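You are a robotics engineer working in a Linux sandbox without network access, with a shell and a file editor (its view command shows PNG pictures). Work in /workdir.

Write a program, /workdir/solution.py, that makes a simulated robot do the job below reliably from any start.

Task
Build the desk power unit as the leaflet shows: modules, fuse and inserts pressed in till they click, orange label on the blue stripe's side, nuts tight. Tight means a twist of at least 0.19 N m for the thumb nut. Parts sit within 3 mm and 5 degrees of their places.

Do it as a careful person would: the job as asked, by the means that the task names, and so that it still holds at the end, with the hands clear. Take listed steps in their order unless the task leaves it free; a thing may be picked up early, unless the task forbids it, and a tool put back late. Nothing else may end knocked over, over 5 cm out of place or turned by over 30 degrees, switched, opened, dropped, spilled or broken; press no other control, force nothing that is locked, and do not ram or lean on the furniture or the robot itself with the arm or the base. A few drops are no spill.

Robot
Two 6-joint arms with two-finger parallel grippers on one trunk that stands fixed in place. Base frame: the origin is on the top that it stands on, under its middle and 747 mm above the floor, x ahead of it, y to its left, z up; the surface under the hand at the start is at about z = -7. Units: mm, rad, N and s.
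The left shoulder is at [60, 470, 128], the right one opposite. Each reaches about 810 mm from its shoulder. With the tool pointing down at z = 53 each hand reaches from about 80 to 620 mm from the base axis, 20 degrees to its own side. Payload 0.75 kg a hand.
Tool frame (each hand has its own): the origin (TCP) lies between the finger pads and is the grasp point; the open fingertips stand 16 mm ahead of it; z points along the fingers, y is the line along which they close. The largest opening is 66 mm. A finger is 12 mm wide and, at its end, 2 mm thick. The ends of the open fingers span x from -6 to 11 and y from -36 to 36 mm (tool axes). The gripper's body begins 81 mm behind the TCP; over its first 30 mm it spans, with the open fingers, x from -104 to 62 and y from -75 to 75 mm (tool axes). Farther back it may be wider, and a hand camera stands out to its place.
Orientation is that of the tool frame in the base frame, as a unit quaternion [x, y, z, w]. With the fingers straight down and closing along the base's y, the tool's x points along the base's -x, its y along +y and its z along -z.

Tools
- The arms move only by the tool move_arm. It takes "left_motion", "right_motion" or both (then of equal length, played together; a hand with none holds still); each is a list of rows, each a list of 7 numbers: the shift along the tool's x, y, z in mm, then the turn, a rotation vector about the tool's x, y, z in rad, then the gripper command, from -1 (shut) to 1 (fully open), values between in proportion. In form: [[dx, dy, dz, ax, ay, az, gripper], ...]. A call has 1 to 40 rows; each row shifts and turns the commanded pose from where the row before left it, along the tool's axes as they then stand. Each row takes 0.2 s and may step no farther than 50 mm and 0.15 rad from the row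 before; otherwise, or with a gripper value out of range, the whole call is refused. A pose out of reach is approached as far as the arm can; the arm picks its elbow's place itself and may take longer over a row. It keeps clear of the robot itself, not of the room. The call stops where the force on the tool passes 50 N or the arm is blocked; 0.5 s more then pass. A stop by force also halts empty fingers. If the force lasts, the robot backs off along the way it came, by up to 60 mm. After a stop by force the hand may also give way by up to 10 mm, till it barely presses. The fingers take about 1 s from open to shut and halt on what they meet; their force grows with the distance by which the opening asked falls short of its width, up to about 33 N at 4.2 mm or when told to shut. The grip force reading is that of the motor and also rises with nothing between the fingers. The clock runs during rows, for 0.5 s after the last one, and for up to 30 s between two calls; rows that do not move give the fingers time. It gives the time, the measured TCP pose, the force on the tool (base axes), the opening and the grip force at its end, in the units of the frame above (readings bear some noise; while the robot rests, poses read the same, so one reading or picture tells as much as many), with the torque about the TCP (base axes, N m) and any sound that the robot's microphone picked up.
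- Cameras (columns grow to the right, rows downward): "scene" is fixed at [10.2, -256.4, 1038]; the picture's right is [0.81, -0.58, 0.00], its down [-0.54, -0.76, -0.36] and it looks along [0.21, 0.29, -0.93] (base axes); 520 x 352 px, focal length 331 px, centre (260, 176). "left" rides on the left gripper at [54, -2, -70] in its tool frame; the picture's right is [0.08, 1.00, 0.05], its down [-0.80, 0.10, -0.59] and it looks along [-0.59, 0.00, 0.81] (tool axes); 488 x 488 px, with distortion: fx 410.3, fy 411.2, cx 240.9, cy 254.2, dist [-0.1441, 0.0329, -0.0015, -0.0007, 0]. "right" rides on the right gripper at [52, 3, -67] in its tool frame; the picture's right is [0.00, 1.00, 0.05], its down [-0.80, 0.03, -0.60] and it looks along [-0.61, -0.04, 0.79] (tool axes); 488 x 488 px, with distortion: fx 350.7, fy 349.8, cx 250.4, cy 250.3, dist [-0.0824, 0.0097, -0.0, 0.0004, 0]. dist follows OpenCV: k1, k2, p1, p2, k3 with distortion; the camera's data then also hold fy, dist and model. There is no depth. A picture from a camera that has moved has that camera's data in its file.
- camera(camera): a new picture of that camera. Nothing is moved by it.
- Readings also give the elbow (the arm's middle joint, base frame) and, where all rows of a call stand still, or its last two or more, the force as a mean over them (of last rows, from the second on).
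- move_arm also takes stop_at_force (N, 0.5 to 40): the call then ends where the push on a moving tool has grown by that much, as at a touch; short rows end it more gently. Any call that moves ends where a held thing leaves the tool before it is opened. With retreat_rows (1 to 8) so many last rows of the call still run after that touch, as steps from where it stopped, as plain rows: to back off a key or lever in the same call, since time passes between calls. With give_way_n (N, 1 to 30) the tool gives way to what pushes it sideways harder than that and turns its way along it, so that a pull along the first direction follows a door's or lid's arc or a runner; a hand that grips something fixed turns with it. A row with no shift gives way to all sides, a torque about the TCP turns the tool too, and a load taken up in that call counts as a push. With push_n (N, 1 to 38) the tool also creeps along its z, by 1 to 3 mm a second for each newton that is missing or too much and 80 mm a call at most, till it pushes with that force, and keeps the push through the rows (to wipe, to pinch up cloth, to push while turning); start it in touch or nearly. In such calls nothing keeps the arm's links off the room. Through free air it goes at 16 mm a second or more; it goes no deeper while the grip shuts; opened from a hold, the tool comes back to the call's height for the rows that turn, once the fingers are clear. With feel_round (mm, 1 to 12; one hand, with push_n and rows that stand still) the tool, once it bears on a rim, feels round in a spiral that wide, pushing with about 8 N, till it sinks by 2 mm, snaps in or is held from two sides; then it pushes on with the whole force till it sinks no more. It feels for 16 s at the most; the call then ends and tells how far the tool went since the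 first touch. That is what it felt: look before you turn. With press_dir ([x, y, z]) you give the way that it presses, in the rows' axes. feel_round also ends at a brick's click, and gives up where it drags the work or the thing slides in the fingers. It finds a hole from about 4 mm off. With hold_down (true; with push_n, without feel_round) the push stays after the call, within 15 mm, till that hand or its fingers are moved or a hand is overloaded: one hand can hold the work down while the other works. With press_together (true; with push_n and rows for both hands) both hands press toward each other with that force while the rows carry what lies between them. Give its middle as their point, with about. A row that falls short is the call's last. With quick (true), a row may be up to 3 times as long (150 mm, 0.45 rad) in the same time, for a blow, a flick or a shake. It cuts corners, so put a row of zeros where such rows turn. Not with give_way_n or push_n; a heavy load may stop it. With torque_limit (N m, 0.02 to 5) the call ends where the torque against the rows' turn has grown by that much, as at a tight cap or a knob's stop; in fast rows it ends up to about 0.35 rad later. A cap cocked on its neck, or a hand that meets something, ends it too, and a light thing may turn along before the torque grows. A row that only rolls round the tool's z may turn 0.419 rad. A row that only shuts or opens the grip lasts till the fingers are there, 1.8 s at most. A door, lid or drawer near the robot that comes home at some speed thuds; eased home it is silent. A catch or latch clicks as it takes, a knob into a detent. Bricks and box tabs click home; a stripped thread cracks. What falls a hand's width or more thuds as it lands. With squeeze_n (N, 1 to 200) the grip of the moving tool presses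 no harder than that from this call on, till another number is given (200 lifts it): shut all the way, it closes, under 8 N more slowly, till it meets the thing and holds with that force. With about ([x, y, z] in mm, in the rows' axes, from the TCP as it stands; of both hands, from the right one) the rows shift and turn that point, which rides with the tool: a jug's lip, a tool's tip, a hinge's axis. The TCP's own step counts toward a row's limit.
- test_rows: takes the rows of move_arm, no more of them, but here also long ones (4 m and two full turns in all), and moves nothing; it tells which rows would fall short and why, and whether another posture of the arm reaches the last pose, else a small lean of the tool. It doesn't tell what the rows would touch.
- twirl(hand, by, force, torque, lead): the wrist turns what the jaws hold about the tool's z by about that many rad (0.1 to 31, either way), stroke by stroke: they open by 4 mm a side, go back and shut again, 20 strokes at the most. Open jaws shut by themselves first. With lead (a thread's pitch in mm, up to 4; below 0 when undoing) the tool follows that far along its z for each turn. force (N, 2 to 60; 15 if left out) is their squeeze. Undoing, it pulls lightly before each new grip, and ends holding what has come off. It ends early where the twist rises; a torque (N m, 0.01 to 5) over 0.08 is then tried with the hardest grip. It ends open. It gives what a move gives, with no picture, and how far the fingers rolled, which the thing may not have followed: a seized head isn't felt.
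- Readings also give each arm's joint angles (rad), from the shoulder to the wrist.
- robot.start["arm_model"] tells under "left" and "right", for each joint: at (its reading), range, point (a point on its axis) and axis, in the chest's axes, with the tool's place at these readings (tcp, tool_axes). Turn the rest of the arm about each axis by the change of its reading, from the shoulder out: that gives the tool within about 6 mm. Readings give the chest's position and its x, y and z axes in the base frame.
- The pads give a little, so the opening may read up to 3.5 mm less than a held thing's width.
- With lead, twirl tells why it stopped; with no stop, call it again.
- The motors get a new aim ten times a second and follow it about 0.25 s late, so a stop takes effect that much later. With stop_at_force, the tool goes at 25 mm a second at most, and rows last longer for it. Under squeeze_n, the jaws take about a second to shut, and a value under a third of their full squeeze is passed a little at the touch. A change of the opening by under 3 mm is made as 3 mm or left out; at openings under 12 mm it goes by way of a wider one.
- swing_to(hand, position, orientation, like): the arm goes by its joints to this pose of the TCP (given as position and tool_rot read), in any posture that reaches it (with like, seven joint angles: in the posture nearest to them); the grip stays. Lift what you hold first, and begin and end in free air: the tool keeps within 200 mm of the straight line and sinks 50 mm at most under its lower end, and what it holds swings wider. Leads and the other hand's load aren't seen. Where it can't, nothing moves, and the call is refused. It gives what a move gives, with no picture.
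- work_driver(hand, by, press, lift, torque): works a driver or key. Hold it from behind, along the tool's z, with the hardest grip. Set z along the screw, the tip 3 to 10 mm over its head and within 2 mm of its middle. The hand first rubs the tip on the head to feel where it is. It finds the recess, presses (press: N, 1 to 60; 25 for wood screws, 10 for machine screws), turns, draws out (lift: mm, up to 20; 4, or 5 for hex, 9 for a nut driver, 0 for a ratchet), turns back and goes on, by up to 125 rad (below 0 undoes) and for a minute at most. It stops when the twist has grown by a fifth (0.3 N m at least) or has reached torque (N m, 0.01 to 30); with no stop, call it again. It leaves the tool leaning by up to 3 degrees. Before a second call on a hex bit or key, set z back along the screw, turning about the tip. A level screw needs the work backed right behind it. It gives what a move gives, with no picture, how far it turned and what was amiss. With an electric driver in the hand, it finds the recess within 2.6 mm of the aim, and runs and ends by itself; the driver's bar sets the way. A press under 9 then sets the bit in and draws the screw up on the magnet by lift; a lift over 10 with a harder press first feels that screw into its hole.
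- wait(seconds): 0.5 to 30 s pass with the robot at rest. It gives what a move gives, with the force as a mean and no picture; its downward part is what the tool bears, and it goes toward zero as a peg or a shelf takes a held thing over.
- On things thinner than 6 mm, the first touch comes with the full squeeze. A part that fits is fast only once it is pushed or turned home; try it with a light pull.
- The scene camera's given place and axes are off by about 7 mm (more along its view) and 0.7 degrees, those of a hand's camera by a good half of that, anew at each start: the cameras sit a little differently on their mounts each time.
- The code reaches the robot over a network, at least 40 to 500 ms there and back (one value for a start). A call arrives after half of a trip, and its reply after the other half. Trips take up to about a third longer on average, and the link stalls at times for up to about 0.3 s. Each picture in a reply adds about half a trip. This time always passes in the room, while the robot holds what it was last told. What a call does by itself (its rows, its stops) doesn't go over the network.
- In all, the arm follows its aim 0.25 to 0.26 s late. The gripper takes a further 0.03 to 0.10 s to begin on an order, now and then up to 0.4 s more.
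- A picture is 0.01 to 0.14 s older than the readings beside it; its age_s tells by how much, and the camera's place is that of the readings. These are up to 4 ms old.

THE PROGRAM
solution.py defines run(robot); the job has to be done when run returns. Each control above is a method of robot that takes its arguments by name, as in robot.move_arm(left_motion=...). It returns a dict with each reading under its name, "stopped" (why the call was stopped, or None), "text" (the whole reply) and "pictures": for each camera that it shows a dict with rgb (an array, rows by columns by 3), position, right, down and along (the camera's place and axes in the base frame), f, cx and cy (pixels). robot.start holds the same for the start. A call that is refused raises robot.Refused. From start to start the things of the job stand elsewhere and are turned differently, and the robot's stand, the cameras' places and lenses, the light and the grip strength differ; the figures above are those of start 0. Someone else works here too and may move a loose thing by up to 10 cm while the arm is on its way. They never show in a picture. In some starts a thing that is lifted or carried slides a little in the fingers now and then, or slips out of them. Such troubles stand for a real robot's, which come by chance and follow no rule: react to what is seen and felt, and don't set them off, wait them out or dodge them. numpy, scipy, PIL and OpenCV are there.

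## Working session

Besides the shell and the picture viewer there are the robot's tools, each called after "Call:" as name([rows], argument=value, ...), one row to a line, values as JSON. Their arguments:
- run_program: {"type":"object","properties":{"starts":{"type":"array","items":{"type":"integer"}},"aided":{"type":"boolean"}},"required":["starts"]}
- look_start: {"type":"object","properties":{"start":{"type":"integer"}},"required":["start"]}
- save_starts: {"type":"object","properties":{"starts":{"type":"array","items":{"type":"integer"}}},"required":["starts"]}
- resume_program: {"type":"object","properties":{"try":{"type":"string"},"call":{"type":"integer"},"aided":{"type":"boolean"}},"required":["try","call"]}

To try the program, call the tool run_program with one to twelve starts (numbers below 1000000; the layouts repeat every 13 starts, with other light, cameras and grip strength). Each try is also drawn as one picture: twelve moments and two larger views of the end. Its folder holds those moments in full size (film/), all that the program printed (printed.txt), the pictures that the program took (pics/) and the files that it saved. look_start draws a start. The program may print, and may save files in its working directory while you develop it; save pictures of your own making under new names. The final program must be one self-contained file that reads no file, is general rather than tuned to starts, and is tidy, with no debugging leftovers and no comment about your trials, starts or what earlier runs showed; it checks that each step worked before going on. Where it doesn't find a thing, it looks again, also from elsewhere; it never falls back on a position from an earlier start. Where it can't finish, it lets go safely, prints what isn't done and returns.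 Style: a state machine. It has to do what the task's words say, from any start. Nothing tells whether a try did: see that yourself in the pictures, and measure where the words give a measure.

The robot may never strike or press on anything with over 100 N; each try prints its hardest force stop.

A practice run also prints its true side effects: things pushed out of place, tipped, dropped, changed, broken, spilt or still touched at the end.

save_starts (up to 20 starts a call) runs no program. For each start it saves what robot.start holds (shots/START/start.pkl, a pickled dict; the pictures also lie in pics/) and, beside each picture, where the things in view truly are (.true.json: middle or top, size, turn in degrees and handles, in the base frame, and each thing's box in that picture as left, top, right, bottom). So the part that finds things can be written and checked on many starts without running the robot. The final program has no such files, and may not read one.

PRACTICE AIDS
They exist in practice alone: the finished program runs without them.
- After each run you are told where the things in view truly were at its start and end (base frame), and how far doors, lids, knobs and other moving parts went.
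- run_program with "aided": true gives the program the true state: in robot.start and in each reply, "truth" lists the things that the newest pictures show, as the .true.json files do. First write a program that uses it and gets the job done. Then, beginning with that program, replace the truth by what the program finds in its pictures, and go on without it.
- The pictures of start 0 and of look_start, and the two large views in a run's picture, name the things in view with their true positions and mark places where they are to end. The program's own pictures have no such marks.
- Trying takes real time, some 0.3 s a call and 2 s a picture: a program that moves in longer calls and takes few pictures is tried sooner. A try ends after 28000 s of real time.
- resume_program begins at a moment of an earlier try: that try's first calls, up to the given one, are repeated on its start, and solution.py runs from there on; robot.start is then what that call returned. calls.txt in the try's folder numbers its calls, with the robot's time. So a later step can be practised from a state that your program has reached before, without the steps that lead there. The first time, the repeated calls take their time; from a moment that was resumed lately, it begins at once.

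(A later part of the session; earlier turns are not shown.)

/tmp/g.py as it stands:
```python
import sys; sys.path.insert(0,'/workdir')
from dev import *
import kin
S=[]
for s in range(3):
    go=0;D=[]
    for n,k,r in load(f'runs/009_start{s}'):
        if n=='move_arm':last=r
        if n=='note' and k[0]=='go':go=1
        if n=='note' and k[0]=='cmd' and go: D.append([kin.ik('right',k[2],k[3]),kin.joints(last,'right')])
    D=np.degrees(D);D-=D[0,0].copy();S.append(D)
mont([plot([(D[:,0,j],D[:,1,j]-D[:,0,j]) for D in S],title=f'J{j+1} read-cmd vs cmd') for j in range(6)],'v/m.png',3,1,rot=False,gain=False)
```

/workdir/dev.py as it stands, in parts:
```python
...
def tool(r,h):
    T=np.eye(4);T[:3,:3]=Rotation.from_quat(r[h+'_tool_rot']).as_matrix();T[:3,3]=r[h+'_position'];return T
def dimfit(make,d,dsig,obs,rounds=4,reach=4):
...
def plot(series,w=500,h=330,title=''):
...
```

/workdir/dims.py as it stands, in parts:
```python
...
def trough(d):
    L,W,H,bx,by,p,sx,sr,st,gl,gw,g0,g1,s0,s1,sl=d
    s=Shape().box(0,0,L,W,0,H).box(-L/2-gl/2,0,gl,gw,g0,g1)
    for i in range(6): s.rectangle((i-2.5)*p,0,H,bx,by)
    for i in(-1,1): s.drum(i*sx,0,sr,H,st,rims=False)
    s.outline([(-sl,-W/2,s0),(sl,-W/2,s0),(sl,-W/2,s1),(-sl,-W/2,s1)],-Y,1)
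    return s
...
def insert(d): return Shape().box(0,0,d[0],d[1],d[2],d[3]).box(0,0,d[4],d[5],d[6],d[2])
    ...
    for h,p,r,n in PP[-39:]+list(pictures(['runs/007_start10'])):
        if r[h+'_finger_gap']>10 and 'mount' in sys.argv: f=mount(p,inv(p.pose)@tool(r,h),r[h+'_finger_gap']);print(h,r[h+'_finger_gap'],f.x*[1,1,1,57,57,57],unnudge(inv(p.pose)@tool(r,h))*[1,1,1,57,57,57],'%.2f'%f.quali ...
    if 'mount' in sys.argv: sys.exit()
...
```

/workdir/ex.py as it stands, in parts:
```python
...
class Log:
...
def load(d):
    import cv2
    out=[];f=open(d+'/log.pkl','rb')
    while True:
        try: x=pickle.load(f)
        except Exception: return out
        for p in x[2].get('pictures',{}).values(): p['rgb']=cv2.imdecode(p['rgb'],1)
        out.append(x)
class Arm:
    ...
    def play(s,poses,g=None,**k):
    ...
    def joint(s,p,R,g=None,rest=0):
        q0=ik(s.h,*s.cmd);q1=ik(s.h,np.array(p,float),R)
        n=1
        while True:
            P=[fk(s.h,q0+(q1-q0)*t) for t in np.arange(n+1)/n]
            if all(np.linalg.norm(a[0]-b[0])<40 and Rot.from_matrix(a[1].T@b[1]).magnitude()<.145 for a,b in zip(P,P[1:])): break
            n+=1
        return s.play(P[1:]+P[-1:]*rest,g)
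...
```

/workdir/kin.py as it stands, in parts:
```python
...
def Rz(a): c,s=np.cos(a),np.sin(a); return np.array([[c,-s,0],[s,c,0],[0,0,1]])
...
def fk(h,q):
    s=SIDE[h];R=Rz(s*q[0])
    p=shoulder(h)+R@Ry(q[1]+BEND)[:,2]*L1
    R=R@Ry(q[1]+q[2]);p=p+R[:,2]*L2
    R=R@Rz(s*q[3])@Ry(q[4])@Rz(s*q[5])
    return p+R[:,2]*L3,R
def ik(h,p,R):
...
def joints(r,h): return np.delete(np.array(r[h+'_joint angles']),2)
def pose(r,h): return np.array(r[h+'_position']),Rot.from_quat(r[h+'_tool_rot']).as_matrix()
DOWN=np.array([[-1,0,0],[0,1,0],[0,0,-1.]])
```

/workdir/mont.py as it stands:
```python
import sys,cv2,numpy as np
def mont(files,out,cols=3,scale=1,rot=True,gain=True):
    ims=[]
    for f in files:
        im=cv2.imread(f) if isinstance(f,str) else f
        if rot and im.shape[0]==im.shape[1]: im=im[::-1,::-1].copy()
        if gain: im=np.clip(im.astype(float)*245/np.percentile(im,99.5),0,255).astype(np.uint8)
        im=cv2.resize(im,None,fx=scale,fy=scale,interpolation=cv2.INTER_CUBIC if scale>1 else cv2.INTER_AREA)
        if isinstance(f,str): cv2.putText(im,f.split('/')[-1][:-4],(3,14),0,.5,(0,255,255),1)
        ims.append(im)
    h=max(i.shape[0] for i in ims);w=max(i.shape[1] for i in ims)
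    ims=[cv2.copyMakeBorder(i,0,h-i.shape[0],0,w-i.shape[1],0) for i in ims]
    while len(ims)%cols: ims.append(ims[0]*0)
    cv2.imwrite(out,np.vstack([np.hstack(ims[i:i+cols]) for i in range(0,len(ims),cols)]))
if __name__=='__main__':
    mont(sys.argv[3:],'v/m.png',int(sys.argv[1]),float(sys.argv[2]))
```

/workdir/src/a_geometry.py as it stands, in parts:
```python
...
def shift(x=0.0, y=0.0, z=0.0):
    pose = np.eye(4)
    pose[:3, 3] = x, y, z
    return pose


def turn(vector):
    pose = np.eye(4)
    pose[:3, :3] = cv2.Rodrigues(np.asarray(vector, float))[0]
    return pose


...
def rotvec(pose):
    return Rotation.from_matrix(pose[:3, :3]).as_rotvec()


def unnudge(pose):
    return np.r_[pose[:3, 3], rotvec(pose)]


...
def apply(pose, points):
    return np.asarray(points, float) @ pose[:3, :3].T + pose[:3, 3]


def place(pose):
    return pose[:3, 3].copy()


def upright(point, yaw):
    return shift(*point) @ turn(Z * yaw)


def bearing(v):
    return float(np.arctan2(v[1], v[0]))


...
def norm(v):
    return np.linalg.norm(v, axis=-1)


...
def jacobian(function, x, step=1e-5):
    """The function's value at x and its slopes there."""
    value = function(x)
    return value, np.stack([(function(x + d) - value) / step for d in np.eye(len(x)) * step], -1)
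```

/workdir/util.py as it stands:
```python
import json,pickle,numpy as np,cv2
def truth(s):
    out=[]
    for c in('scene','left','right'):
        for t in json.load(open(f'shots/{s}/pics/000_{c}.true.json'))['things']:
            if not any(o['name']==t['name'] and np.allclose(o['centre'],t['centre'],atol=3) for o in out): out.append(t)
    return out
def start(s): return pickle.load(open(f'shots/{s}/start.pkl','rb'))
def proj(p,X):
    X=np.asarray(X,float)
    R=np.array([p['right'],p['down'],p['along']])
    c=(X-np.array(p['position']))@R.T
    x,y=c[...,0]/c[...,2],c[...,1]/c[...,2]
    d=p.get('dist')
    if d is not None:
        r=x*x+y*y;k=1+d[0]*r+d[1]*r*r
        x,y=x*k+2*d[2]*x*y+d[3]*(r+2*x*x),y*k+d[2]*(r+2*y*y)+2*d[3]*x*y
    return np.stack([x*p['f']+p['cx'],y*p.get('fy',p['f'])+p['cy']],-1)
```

View /workdir/v/m.png

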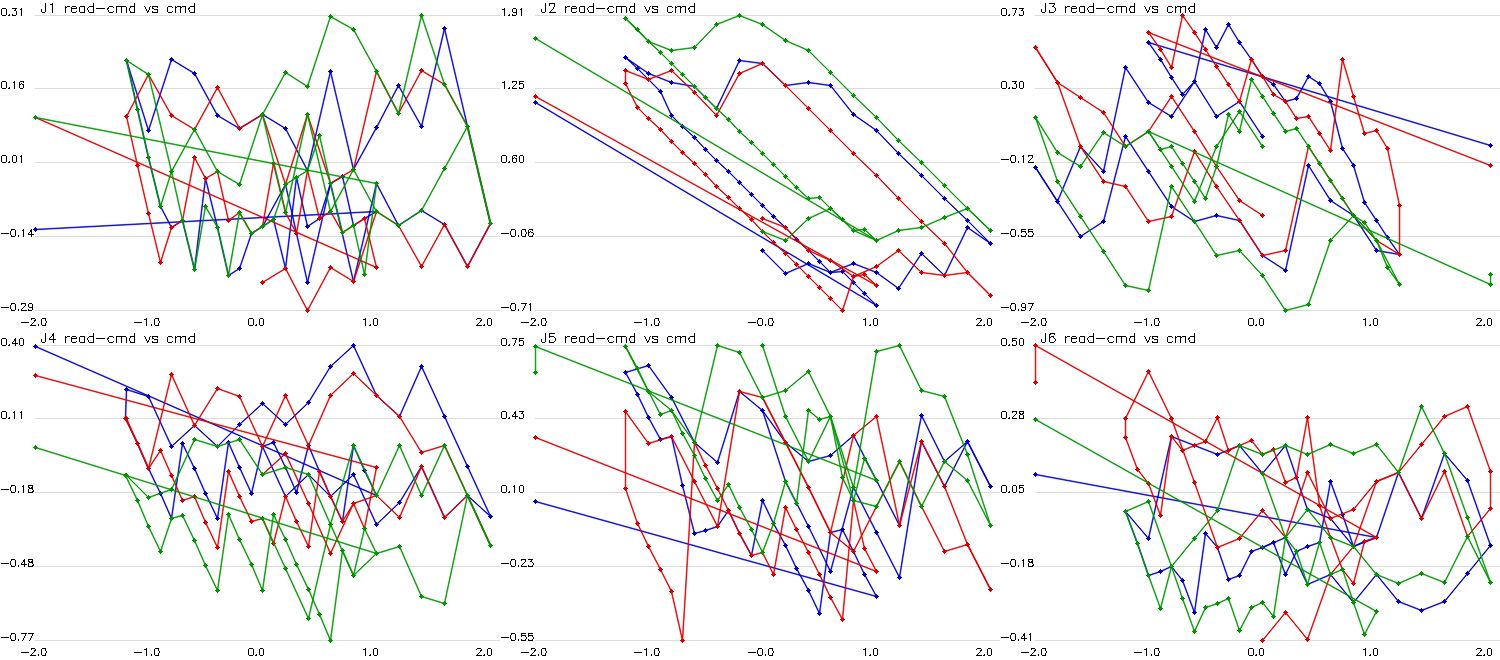

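```bash
cd /workdir; cat >> /tmp/g.py <<'E'
mont([plot([(np.arange(len(D)),D[:,1,j]) for D in S]+[(np.arange(len(D)),D[:,0,j])],700,400,title=f'J{j+1}') for j in (0,1,2,4)],'v/m.png',2,1,rot=False,gain=False)
E
python3 /tmp/g.py
```

```text
(no output)
```

View /workdir/v/m.png

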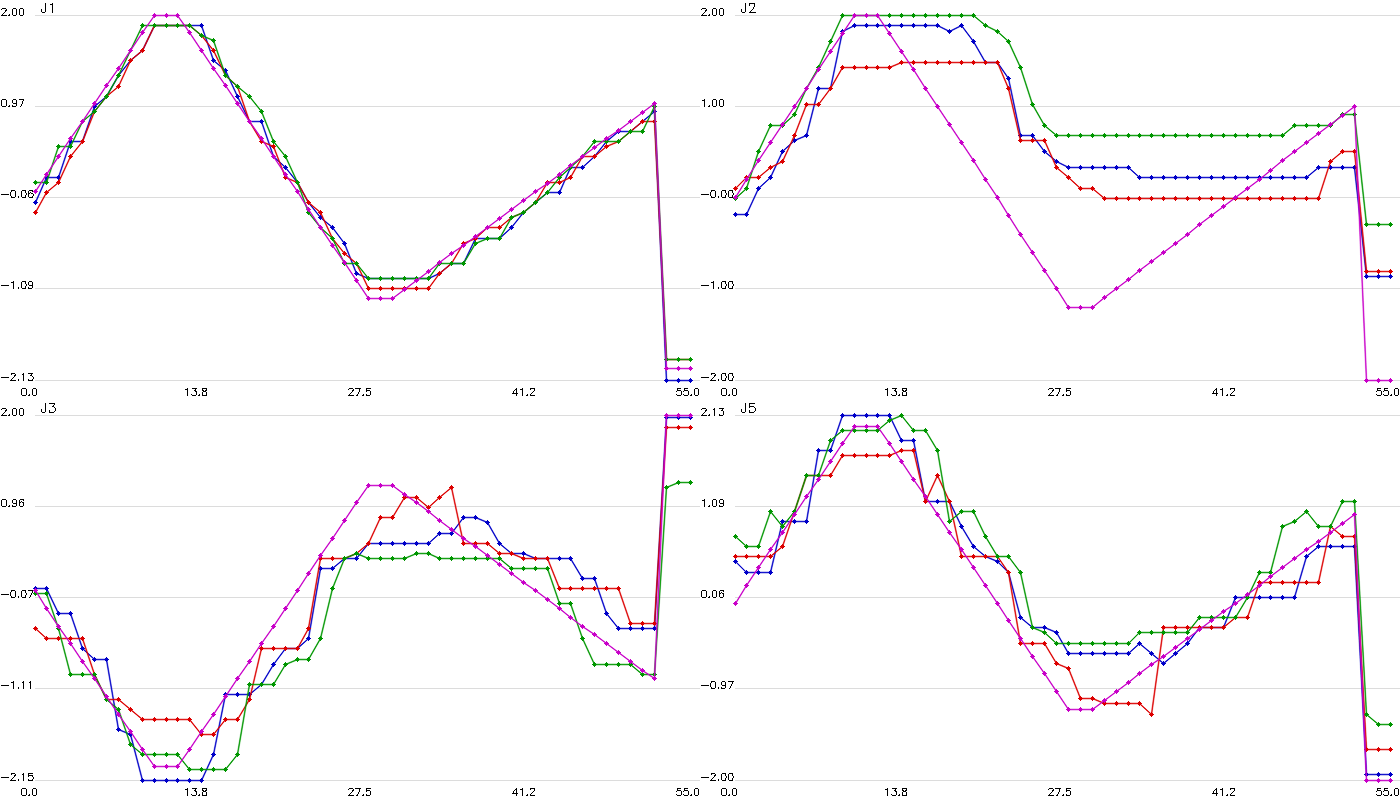

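```bash
cd /workdir; cat > /tmp/g.py <<'E'
import sys; sys.path.insert(0,'/workdir')
from dev import *
import kin
def tau(r,h):
    q=kin.joints(r,h);p,R=kin.fk(h,q);J=[]
    for e in np.eye(6)*1e-5:
        p2,R2=kin.fk(h,q+e);J.append(np.r_[(p2-p)/1000,Rotation.from_matrix(R2@R.T).as_rotvec()]/1e-5)
    return np.array(J)@np.r_[r[h+'_contact_force'],r[h+'_ft_torque']]
if __name__=='__main__':
  S=[]
  for s in range(3):
    go=0;D=[]
    for n,k,r in load(f'runs/009_start{s}'):
        if n=='move_arm':last=r
        if n=='note' and k[0]=='go':go=1
        if n=='note' and k[0]=='cmd' and go: D.append([np.degrees(kin.ik('right',k[2],k[3])-kin.joints(last,'right')),tau(last,'right')])
    S.append(np.array(D))
  mont([plot([(D[:,0,j],D[:,1,j]) for D in S],450,300,title=f'J{j+1} tau vs cmd-read') for j in range(6)],'v/m.png',3,1,rot=False,gain=False)
E
python3 /tmp/g.py
cat > solution.py <<'E'
import sys; sys.path.insert(0,'/workdir')
from ex import *
np.set_printoptions(precision=2,suppress=True,linewidth=170)
def run(robot):
    robot=Log(robot)
    A={h:Arm(robot,h) for h in('left','right')}
    A['left'].joint([300,470,250],DOWN)
    a=A['right'];a.joint([360,-60,140],DOWN,rest=3)
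    q0=ik('right',*a.cmd);p0=a.cmd[0]
    f=open('out.txt','w')
    def show(t): print(t,a.cmd[0]-p0,a.pose()[0]-p0,np.degrees(a.q()-q0),a.r['right_contact_force'],file=f)
    for i in range(8): a.play([(p0+[0,0,.02*(i%2)],DOWN)]);show('tiny')
    for i in range(8): a.play([(p0,DOWN@Rz(.03*(i%2)))]);show('roll')
    for i in range(14): a.play([(p0+[0,0,-.5*i],DOWN)]);show('z')
    for i in range(10): a.play([(p0+[0,0,-6.5-i-t],DOWN) for t in(.25,.5,.75,1,1,1)]);show('slowz')
    f.close()
E
```

```text
(no output)
```

Call:
run_program(starts=[0], aided=true)

```text
start 0: the program ran to its end; ended at 47 s after 42 calls; force stops 0; side effects: none; picture: runs/010_start0/film.png
truly, at the start (base frame, mm): socket trough middle [366.0, -21.0, 25.0], turned -91.0 degrees; cover frame middle [276.0, -41.0, -1.0], turned -90.0 degrees; switch module middle [433.0, 171.0, 16.0], turned -51.0 degrees; fuse module middle [340.0, 400.0, 15.0], turned 49.0 degrees; socket module middle [239.0, 330.0, 15.0], turned 171.0 degrees; socket module middle [141.0, -7.0, 15.0], turned 27.0 degrees; data module middle [155.0, 222.0, 15.0], turned -85.0 degrees; charger module middle [95.0, -87.0, 15.0], turned -168.0 degrees; fuse carrier middle [443.0, -106.0, 2.0], turned -71.0 degrees; network insert middle [250.0, -279.0, 2.0], turned 4.0 degrees; network insert middle [454.0, -342.0, 2.0], turned -122.0 degrees; thumb nut middle [532.0, 267.0, 0.0], turned -74.0 degrees; thumb nut middle [73.0, -252.0, 0.0], turned -60.0 degrees; parts holder middle [412.0, -261.0, 1.0], turned -124.0 degrees; leaflet middle [616.0, 27.0, 121.0], turned -90.0 degrees
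truly, at the end (base frame, mm): socket trough middle [366.0, -21.0, 25.0], turned -91.0 degrees; cover frame middle [276.0, -41.0, -1.0], turned -90.0 degrees; switch module middle [433.0, 171.0, 16.0], turned -51.0 degrees; fuse module middle [340.0, 400.0, 15.0], turned 49.0 degrees; socket module middle [239.0, 330.0, 15.0], turned 171.0 degrees; socket module middle [141.0, -7.0, 15.0], turned 27.0 degrees; data module middle [155.0, 222.0, 15.0], turned -85.0 degrees; charger module middle [95.0, -87.0, 15.0], turned -168.0 degrees; fuse carrier middle [443.0, -106.0, 2.0], turned -71.0 degrees; network insert middle [454.0, -342.0, 2.0], turned -122.0 degrees; thumb nut middle [532.0, 267.0, 0.0], turned -74.0 degrees; thumb nut middle [73.0, -252.0, 0.0], turned -60.0 degrees; parts holder middle [412.0, -261.0, 1.0], turned -124.0 degrees; leaflet middle [616.0, 27.0, 121.0], turned -90.0 degrees; two-way radio middle [599.0, 486.0, 79.0], turned -41.0 degrees
```

```bash
cd /workdir; cat $(ls -d runs/*|tail -1)/out.txt | tr -s ' '
```

```text
tiny [0. 0. 0.] [-0.1 -1.9 1.7] [-0.12 -0.18 0.03 -0. 0.46 -0.12] [-6.1, -10.1, -2.5]
tiny [0. 0. 0.02] [-0.1 -1.9 1.7] [-0.12 -0.18 0.03 -0. 0.46 -0.12] [-6.2, -9.4, -1.0]
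tiny [0. 0. 0.] [-0.1 -1.9 1.7] [-0.12 -0.18 0.03 -0. 0.46 -0.12] [-5.7, -8.6, -1.1]
tiny [0. 0. 0.02] [-0.1 -1.9 1.7] [-0.12 -0.18 0.03 -0. 0.46 -0.12] [-5.7, -9.2, -1.6]
tiny [0. 0. 0.] [-0.1 -1.9 1.7] [-0.12 -0.18 0.03 -0. 0.46 -0.12] [-5.6, -8.7, -1.2]
tiny [0. 0. 0.02] [-0.1 -1.9 1.7] [-0.12 -0.18 0.03 -0. 0.46 -0.12] [-7.7, -8.9, -1.4]
tiny [0. 0. 0.] [-0.1 -1.9 1.7] [-0.12 -0.18 0.03 -0. 0.46 -0.12] [-6.1, -9.3, -1.5]
tiny [0. 0. 0.02] [-0.1 -1.9 1.7] [-0.12 -0.18 0.03 -0. 0.46 -0.12] [-6.4, -9.9, -1.6]
roll [0. 0. 0.] [-0.1 -1.9 1.7] [-0.12 -0.18 0.03 -0. 0.46 -0.12] [-5.9, -9.3, -2.2]
roll [0. 0. 0.] [ 0.4 -1. 1.7] [-0.12 -0.18 0.03 -0. 0.06 1.6 ] [-3.1, -4.9, -0.1]
roll [0. 0. 0.] [ 0.4 -0.4 0.9] [-0.12 -0.07 -0.03 -0. 0.06 0.4 ] [-7.4, -9.9, -2.9]
roll [0. 0. 0.] [ 0.7 -0.1 1.2] [-0.12 -0.01 -0.26 -0. 0.24 1.48] [-4.7, -6.7, -2.0]
roll [0. 0. 0.] [ 0.7 -0.1 1.2] [-0.12 -0.01 -0.26 -0. 0.24 0.17] [-4.4, -6.5, -1.4]
roll [0. 0. 0.] [ 0.7 -0. 1.2] [-0.12 -0.01 -0.26 -0. 0.24 1.71] [-0.5, 0.5, 1.3]
roll [0. 0. 0.] [ 0.7 -0. 1.2] [-0.12 -0.01 -0.26 -0. 0.24 0.28] [0.5, 0.4, 0.9]
roll [0. 0. 0.] [ 0.7 -0. 1.2] [-0.12 -0.01 -0.26 -0. 0.24 1.71] [-0.2, 0.5, 1.2]
z [0. 0. 0.] [ 0.7 -0.1 1.2] [-0.12 -0.01 -0.26 -0. 0.24 0.11] [0.1, 0.5, 0.8]
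z [ 0. 0. -0.5] [ 0.7 -0.1 1.2] [-0.12 -0.01 -0.26 -0. 0.24 0.11] [0.6, 1.1, 1.2]
z [ 0. 0. -1.] [ 0.7 -0.1 1.2] [-0.12 -0.01 -0.26 -0. 0.24 0.11] [-3.0, -4.1, -0.3]
z [ 0. 0. -1.5] [ 0.7 -0.1 1.2] [-0.12 -0.01 -0.26 -0. 0.24 0.11] [-3.4, -3.9, -0.2]
z [ 0. 0. -2.] [ 0.7 -0. 1.2] [-0.12 -0.01 -0.26 -0. 0.12 0.11] [-0.4, -0.9, 1.4]
z [ 0. 0. -2.5] [ 0.7 -0. 1.2] [-0.12 -0.01 -0.26 -0. 0.12 0.11] [-0.8, -1.4, 2.2]
z [ 0. 0. -3.] [1.1 0.1 1.6] [-0.12 -0.01 -0.26 -0. 0.06 0.11] [0.8, -0.3, 2.1]
z [ 0. 0. -3.5] [1.2 0.3 1.5] [-0.12 -0.01 -0.26 -0. -0.05 0.11] [2.2, 2.7, 3.7]
z [ 0. 0. -4.] [ 0.6 -0.4 -0.7] [-0.12 -0.01 0.14 -0. -0.17 0.11] [3.0, 4.2, 3.6]
z [ 0. 0. -4.5] [ 0.7 -0.4 -1.6] [-0.12 -0.01 0.37 -0. -0.34 0.11] [2.3, 3.8, 2.9]
z [ 0. 0. -5.] [ 0.7 -0.4 -1.6] [-0.12 -0.01 0.37 -0. -0.34 0.11] [2.4, 3.1, 3.0]
z [ 0. 0. -5.5] [ 0.7 -0.4 -1.7] [-0.12 -0.01 0.37 -0. -0.34 0.11] [-0.7, -1.5, 1.1]
z [ 0. 0. -6.] [ 0.7 -0.4 -1.7] [-0.12 -0.01 0.37 -0. -0.34 0.11] [-0.3, -0.9, 1.7]
z [ 0. 0. -6.5] [ 1.1 0.1 -1.7] [-0.12 -0.01 0.37 -0. -0.57 0.11] [1.0, 2.0, 3.0]
slowz [ 0. 0. -7.5] [ 1.1 0.2 -3.1] [-0.12 -0.01 0.54 -0. -0.74 0.11] [2.0, 2.8, 3.2]
slowz [ 0. 0. -8.5] [ 0.9 0.2 -3.7] [-0.12 -0.01 0.66 -0. -0.85 0.11] [1.9, 2.5, 2.4]
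slowz [ 0. 0. -9.5] [ 0.8 0.1 -4.4] [-0.12 -0.01 0.83 -0. -1.08 0.11] [2.2, 2.4, 2.9]
slowz [ 0. 0. -10.5] [ 0.8 0.1 -4.4] [-0.12 -0.01 0.83 -0. -1.08 0.11] [-1.6, -1.3, 3.0]
slowz [ 0. 0. -11.5] [ 1.2 0.2 -5.2] [-0.12 -0.01 0.94 -0. -1.25 0.11] [1.1, 2.0, 3.1]
slowz [ 0. 0. -12.5] [ 1.3 0.4 -5.8] [-0.12 -0.01 1.06 -0. -1.48 0.11] [1.0, 2.1, 3.0]
slowz [ 0. 0. -13.5] [ 1.3 0.5 -6.2] [-0.12 -0.01 1.17 -0. -1.54 0.11] [1.3, 1.7, 3.5]
slowz [ 0. 0. -14.5] [ 1.4 0.2 -6.8] [-0.12 -0.01 1.23 -0. -1.66 0.11] [0.3, 1.3, 3.9]
slowz [ 0. 0. -15.5] [ 1.4 0.5 -7.4] [-0.12 -0.01 1.46 -0. -1.88 0.11] [1.0, 1.9, 2.9]
slowz [ 0. 0. -16.5] [ 1.3 0.5 -8.2] [-0.12 -0.01 1.58 -0. -1.94 0.11] [0.8, 2.0, 3.2]
```

View /workdir/v/m.png

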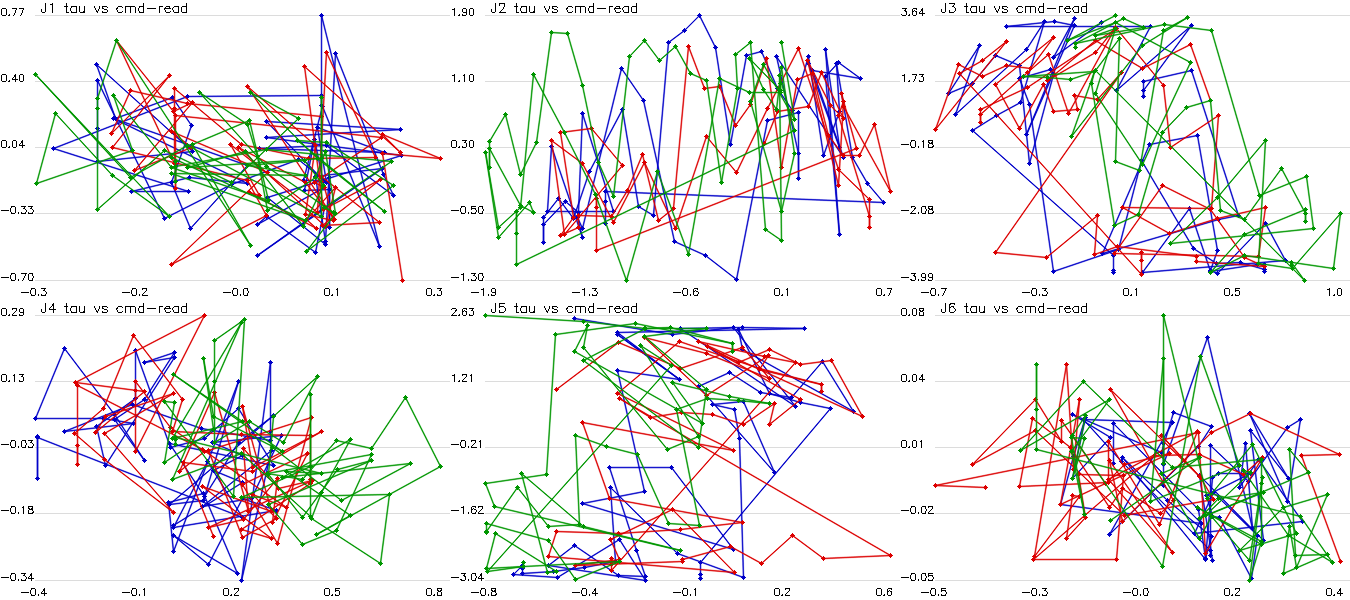

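```bash
cd /workdir
cat > src/e_arm.py <<'E'
# --------------------------------------------------------------------------------------
# The arms as their motors read them.
# --------------------------------------------------------------------------------------

DOWN = np.diag([-1.0, 1.0, -1.0, 1.0])
FULL_GAP = 66.0
DEAD_BAND = np.array([0.2, 1.25, 0.6, 0.3, 0.35, 0.3]) * DEG


class Trouble(Exception):
    """A step did not work out."""


class Arm:
    def __init__(self, robot, name):
        self.robot, self.name = robot, name
        model = robot.start["arm_model"][name]
        _, shoulder, _, elbow, _, wrist, _ = np.array(model["point"], float)
        self.side = -np.sign(shoulder[1])
        self.shoulder = shoulder + robot.start["chest position"]
        self.upper, self.fore, self.hand = norm(np.diff([shoulder, elbow, wrist, model["tcp"]], axis=0))
        outward = turn(Z * self.side * model["at"][0])[:3, 0]
        self.bend = np.arctan2((elbow - shoulder) @ outward, (elbow - shoulder)[2]) - model["at"][1]
        self.low, self.high = np.delete(model["range"], 2, 0).T
        self.way = np.zeros(6)
        self.grip = 1.0
        self.sounds = ""
        self.read(robot.start)

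    def read(self, reply):
        self.reading = shift(*reply[self.name + "_position"])
        self.reading[:3, :3] = Rotation.from_quat(reply[self.name + "_tool_rot"]).as_matrix()
        self.gap = reply[self.name + "_finger_gap"]
        self.force = np.array(reply.get(self.name + "_mean force", reply[self.name + "_contact_force"]))
        self.reply = reply

    def forward(self, q):
        """The tool's pose at the joint angles q."""
        base = turn(Z * self.side * q[0])
        fore = base @ turn(Y * (q[1] + q[2]))
        pose = fore @ turn(Z * self.side * q[3]) @ turn(Y * q[4]) @ turn(Z * self.side * q[5])
        upper = base[:3, 0] * np.sin(q[1] + self.bend) + Z * np.cos(q[1] + self.bend)
        pose[:3, 3] = self.shoulder + upper * self.upper + fore[:3, 2] * self.fore + pose[:3, 2] * self.hand
        return pose

    def inverse(self, pose):
        """The joint angles for a pose; the elbow comes out straight where it is out of reach."""
        wrist = pose[:3, 3] - pose[:3, 2] * self.hand - self.shoulder
        cosine = (wrist @ wrist - self.upper ** 2 - self.fore ** 2) / (2 * self.upper * self.fore)
        elbow = np.arccos(min(1.0, max(-1.0, cosine)))
        lean = np.arctan2(np.hypot(wrist[0], wrist[1]), wrist[2])
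        lean -= np.arctan2(self.fore * np.sin(elbow), self.upper + self.fore * np.cos(elbow))
        rest = (turn(Z * bearing(wrist)) @ turn(Y * (lean + elbow))).T @ pose
        return np.array([self.side * bearing(wrist), lean - self.bend, elbow + self.bend,
                         self.side * bearing(rest[:, 2]), np.arccos(min(1.0, rest[2, 2])),
                         self.side * np.arctan2(rest[2, 1], -rest[2, 0])])

    @property
    def joints(self):
        return self.inverse(self.reading)

    def slack(self, pose):
        """The least angle left to a joint's stop, to a straight elbow or to a straight wrist."""
        q = self.inverse(pose)
        return min((q - self.low).min(), (self.high - q).min(), q[2] - self.bend - 0.2, q[4] - 0.25)

    def call(self, control, **options):
        self.read(getattr(self.robot, control)(**options))
        self.sounds += "".join(line for line in self.reply["text"].splitlines() if line.startswith("sound"))
        return self.reply

    def play(self, poses, **options):
        """Sends the steps between the poses as rows; tells whether all of them were run."""
        rows = [[*unnudge(inv(a) @ b).tolist(), self.grip] for a, b in zip(poses, poses[1:])]
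        for first in range(0, len(rows), 40):
            if self.call("move_arm", **{self.name + "_motion": rows[first:first + 40]}, **options)["stopped"]:
                return False
        return True

    def follow(self, path, pace=40.0, rest=1, **options):
        """Leads the joints through the path, at so many mm a row, taking up friction where one turns back."""
        path = np.array([self.joints, *path])
        aims = [path[0] + self.way * DEAD_BAND / 2]
        for a, b in zip(path, path[1:]):
            way = np.where(abs(b - a) > 0.02 * DEG, np.sign(b - a), self.way)
            if len(aims) == 1 and (way != self.way).any():
                aims.append(a + way * DEAD_BAND / 2)
            self.way = way
            aims.append(b + way * DEAD_BAND / 2)
        fine = np.vstack([np.linspace(a, b, 8, endpoint=False) for a, b in zip(aims, aims[1:])] + [aims[-1]])
        poses = [self.forward(q) for q in fine]
        steps = np.array([unnudge(inv(a) @ b) for a, b in zip(poses, poses[1:])])
        effort = np.r_[0, np.cumsum(np.maximum(norm(steps[:, :3]) / pace, norm(steps[:, 3:]) / min(0.135, pace / 100)))]
        count = int(np.ceil(effort[-1]))
        marks = np.r_[0, np.arange(count) + 0.6, count - 0.1, count] * effort[-1] / max(count, 1)
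        rows = np.column_stack([np.interp(marks, effort, column) for column in fine.T])
        return self.play([self.forward(q) for q in [*rows, *rows[-1:].repeat(rest, 0)]], **options)

    def line(self, start, end):
        """Joint angles along the straight way between two poses."""
        twist = rotvec(inv(start) @ end)
        count = 1 + int(max(norm(place(end) - place(start)) / 15, norm(twist) / 0.15))
        return [self.inverse(shift(*(place(end) - place(start)) * t) @ start @ turn(twist * t))
                for t in np.arange(1, count + 1) / count]

    def settle(self, pose, point=(0, 0, 10), within=0.4, tries=5):
        """Brings a point of the tool onto its place by small steps, sparing the shoulder a turn back."""
        def miss(q):
            now = self.forward(q)
            return np.r_[(apply(now, point) - apply(pose, point)) * (1, 1, 0.5),
                         rotvec(now @ inv(pose)) / DEG * (0.35, 0.35, 0.7)]

        for _ in range(tries):
            error, slopes = jacobian(miss, self.joints)
            if norm(error) < within:
                break
            cost = np.full(6, 0.25 / DEG)
            for _ in range(2):
                step = -np.linalg.solve(slopes.T @ slopes + np.diag(cost ** 2), slopes.T @ error)
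                cost = np.where(step * self.way < 0, cost + 2.5 * DEAD_BAND ** 2 / DEG ** 3, cost)
            self.follow([self.joints + step], pace=max(2.0, norm(error) / 2), rest=0)

    def set_gap(self, gap, **options):
        self.grip = float(np.clip((gap - 33.2) / 32.8, -1, 1))
        self.play([self.reading] * 2, **options)
E
cat > solution.py <<'E'
import sys; sys.path.insert(0,'/workdir')
from dev import *
from ex import Log
VIEWS=[(330,200,90),(300,60,0),(250,40,180),(200,200,-90),(280,330,-180),(330,430,-90),(300,400,0),(450,200,0),(500,350,90),(480,450,0)]
def run(robot):
    robot=Log(robot);t0=time.time()
    A=[Arm(robot,h) for h in('left','right')]
    f=open('out.txt','w');rng=np.random.default_rng(1)
    a=A[1];a.follow([a.inverse(shift(300,-400,240)@DOWN)])
    for a in A:
        for x,y,yaw in [VIEWS[i] for i in(1,0,2,4,3,5,6,7,8,9)]:
            P=upright((x,-a.side*y,240),a.side*yaw*DEG)@DOWN
            a.follow([a.inverse(P)]);print('view',a.slack(P).round(2),unnudge(inv(P)@a.reading)*[1,1,1,57,57,57],a.reply['stopped'],file=f)
            robot.camera(camera=a.name)
        a.follow([a.inverse(shift(300,-a.side*400,240)@DOWN)])
    robot.camera(camera='scene')
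    P0=shift(360,-60,130)@DOWN;a.follow([a.inverse(P0)])
    for i in range(5):
        P=shift(*rng.normal(0,2,3))@P0;o=[]
        for k in range(5):
            a.settle(P,tries=1);e=apply(a.reading,(0,0,10))-apply(P,(0,0,10));o.append('%.1f/%.1f/%.1f'%(norm(e[:2]),e[2],norm(rotvec(inv(P)@a.reading))/DEG))
        print(*o,end=' | down ',file=f)
        P=shift(z=-15)@a.reading;a.follow(a.line(a.reading,P),pace=4);print(apply(a.reading,(0,0,10))-apply(P,(0,0,10)),file=f)
        a.follow([a.inverse(shift(z=20)@P0),a.inverse(P0)],pace=15)
    print(time.time()-t0,file=f);f.close()
E
```

```text
(no output)
```

Call:
run_program(starts=[1], aided=true)

```text
start 1: the program ran to its end; ended at 157 s after 80 calls; force stops 0; side effects: none; picture: runs/011_start1/film.png
truly, at the start (base frame, mm): socket trough middle [427.0, 7.0, 28.0], turned -99.0 degrees; cover frame middle [216.0, 0.0, 1.0], turned -119.0 degrees; switch module middle [465.0, -270.0, 19.0], turned 165.0 degrees; fuse module middle [441.0, 230.0, 17.0], turned -78.0 degrees; socket module middle [267.0, -435.0, 17.0], turned -131.0 degrees; socket module middle [300.0, 440.0, 17.0], turned -33.0 degrees; data module middle [343.0, 343.0, 17.0], turned 153.0 degrees; charger module middle [323.0, 272.0, 17.0], turned -155.0 degrees; fuse carrier middle [76.0, 247.0, 4.0], turned 6.0 degrees; network insert middle [177.0, -227.0, 4.0], turned -117.0 degrees; network insert middle [186.0, -355.0, 4.0], turned -103.0 degrees; thumb nut middle [148.0, -331.0, 2.0], turned -19.0 degrees; thumb nut middle [585.0, -292.0, 2.0], turned -132.0 degrees; parts holder middle [387.0, -292.0, 3.0], turned -88.0 degrees; leaflet middle [596.0, -23.0, 118.0], turned -97.0 degrees
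truly, at the end (base frame, mm): socket trough middle [427.0, 7.0, 28.0], turned -99.0 degrees; cover frame middle [216.0, 0.0, 1.0], turned -119.0 degrees; switch module middle [465.0, -270.0, 19.0], turned 165.0 degrees; fuse module middle [441.0, 230.0, 17.0], turned -78.0 degrees; socket module middle [267.0, -435.0, 17.0], turned -131.0 degrees; socket module middle [300.0, 440.0, 17.0], turned -33.0 degrees; data module middle [343.0, 343.0, 17.0], turned 153.0 degrees; charger module middle [323.0, 272.0, 17.0], turned -155.0 degrees; network insert middle [177.0, -227.0, 4.0], turned -117.0 degrees; network insert middle [186.0, -355.0, 4.0], turned -103.0 degrees; thumb nut middle [148.0, -331.0, 2.0], turned -19.0 degrees; leaflet middle [596.0, -23.0, 118.0], turned -97.0 degrees; parts holder middle [387.0, -292.0, 3.0], turned -88.0 degrees
```

```bash
cd /workdir; cat $(ls -d runs/*|tail -1)/out.txt | tr -s ' ' | tail -16
```

```text
view 0.41 [-3.6 0.6 6.2 0.91 -0.11 0.46] None
view 0.57 [ 0. 2.6 -1.1 -0.08 -0.08 -0.16] None
view 0.42 [ 2.3 0.5 2.1 -0.57 0.34 0.34] None
view 0.48 [-0.5 0.3 -1.7 1.03 -0.23 -0.11] None
view 0.39 [ 0.5 -0.9 5. -0.08 -0.56 -0.32] None
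view 0.6 [-0.4 -1.6 -0.5 0.16 1.13 0.16] None
view 0.6 [ 0.1 -2. -0.8 0.23 -0.11 0.46] None
view 0.41 [-1.3 1.8 5.2 0.46 0.34 -0.46] None
view 0.46 [-2.4 0.7 1.9 -0.48 -0.16 0.16] None
view 0.52 [-0.4 -1.4 0. -0.11 -0.11 -0.46] None
0.7/0.0/1.0 1.2/0.1/0.8 0.7/-0.1/0.6 0.8/-3.1/0.8 1.6/-0.6/0.4 | down [-0.14 0.34 4. ]
0.5/-0.9/0.7 0.9/0.5/0.4 0.3/-1.0/0.3 0.6/0.3/0.4 1.5/0.3/0.4 | down [1.44 0.6 3.2 ]
0.9/-0.7/0.3 0.6/-0.4/0.4 2.0/0.4/0.4 1.1/-1.0/0.5 1.2/1.3/0.1 | down [-0.4 -0.5 1. ]
1.0/-1.2/0.3 0.8/0.3/0.3 0.9/-0.2/0.4 0.5/-0.6/0.4 0.5/-0.4/0.3 | down [-0.6 1.9 4.7]
0.4/-0.1/0.7 2.4/3.0/0.3 3.8/-2.9/1.6 2.3/1.4/0.4 0.5/0.7/0.5 | down [-0.12 -0.04 1.3 ]
107.49438333511353
```

```bash
cd /workdir; ls; ls src runs; wc -l src/*.py *.py
```

```text
__pycache__
dev.py
dims.py
ex.py
kin.py
mont.py
pics
runs
shots
solution.py
src
start0
util.py
v
runs:
002_start1
003_start0
004_start0
005_start0
006_start0
007_start10
009_start0
009_start1
009_start2
010_start0
011_start1

src:
a_geometry.py
b_shape.py
d_picture.py
e_arm.py
   86 src/a_geometry.py
   80 src/b_shape.py
  170 src/d_picture.py
  125 src/e_arm.py
   53 dev.py
   92 dims.py
   56 ex.py
   27 kin.py
   16 mont.py
   25 solution.py
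   18 util.py
  748 total
```

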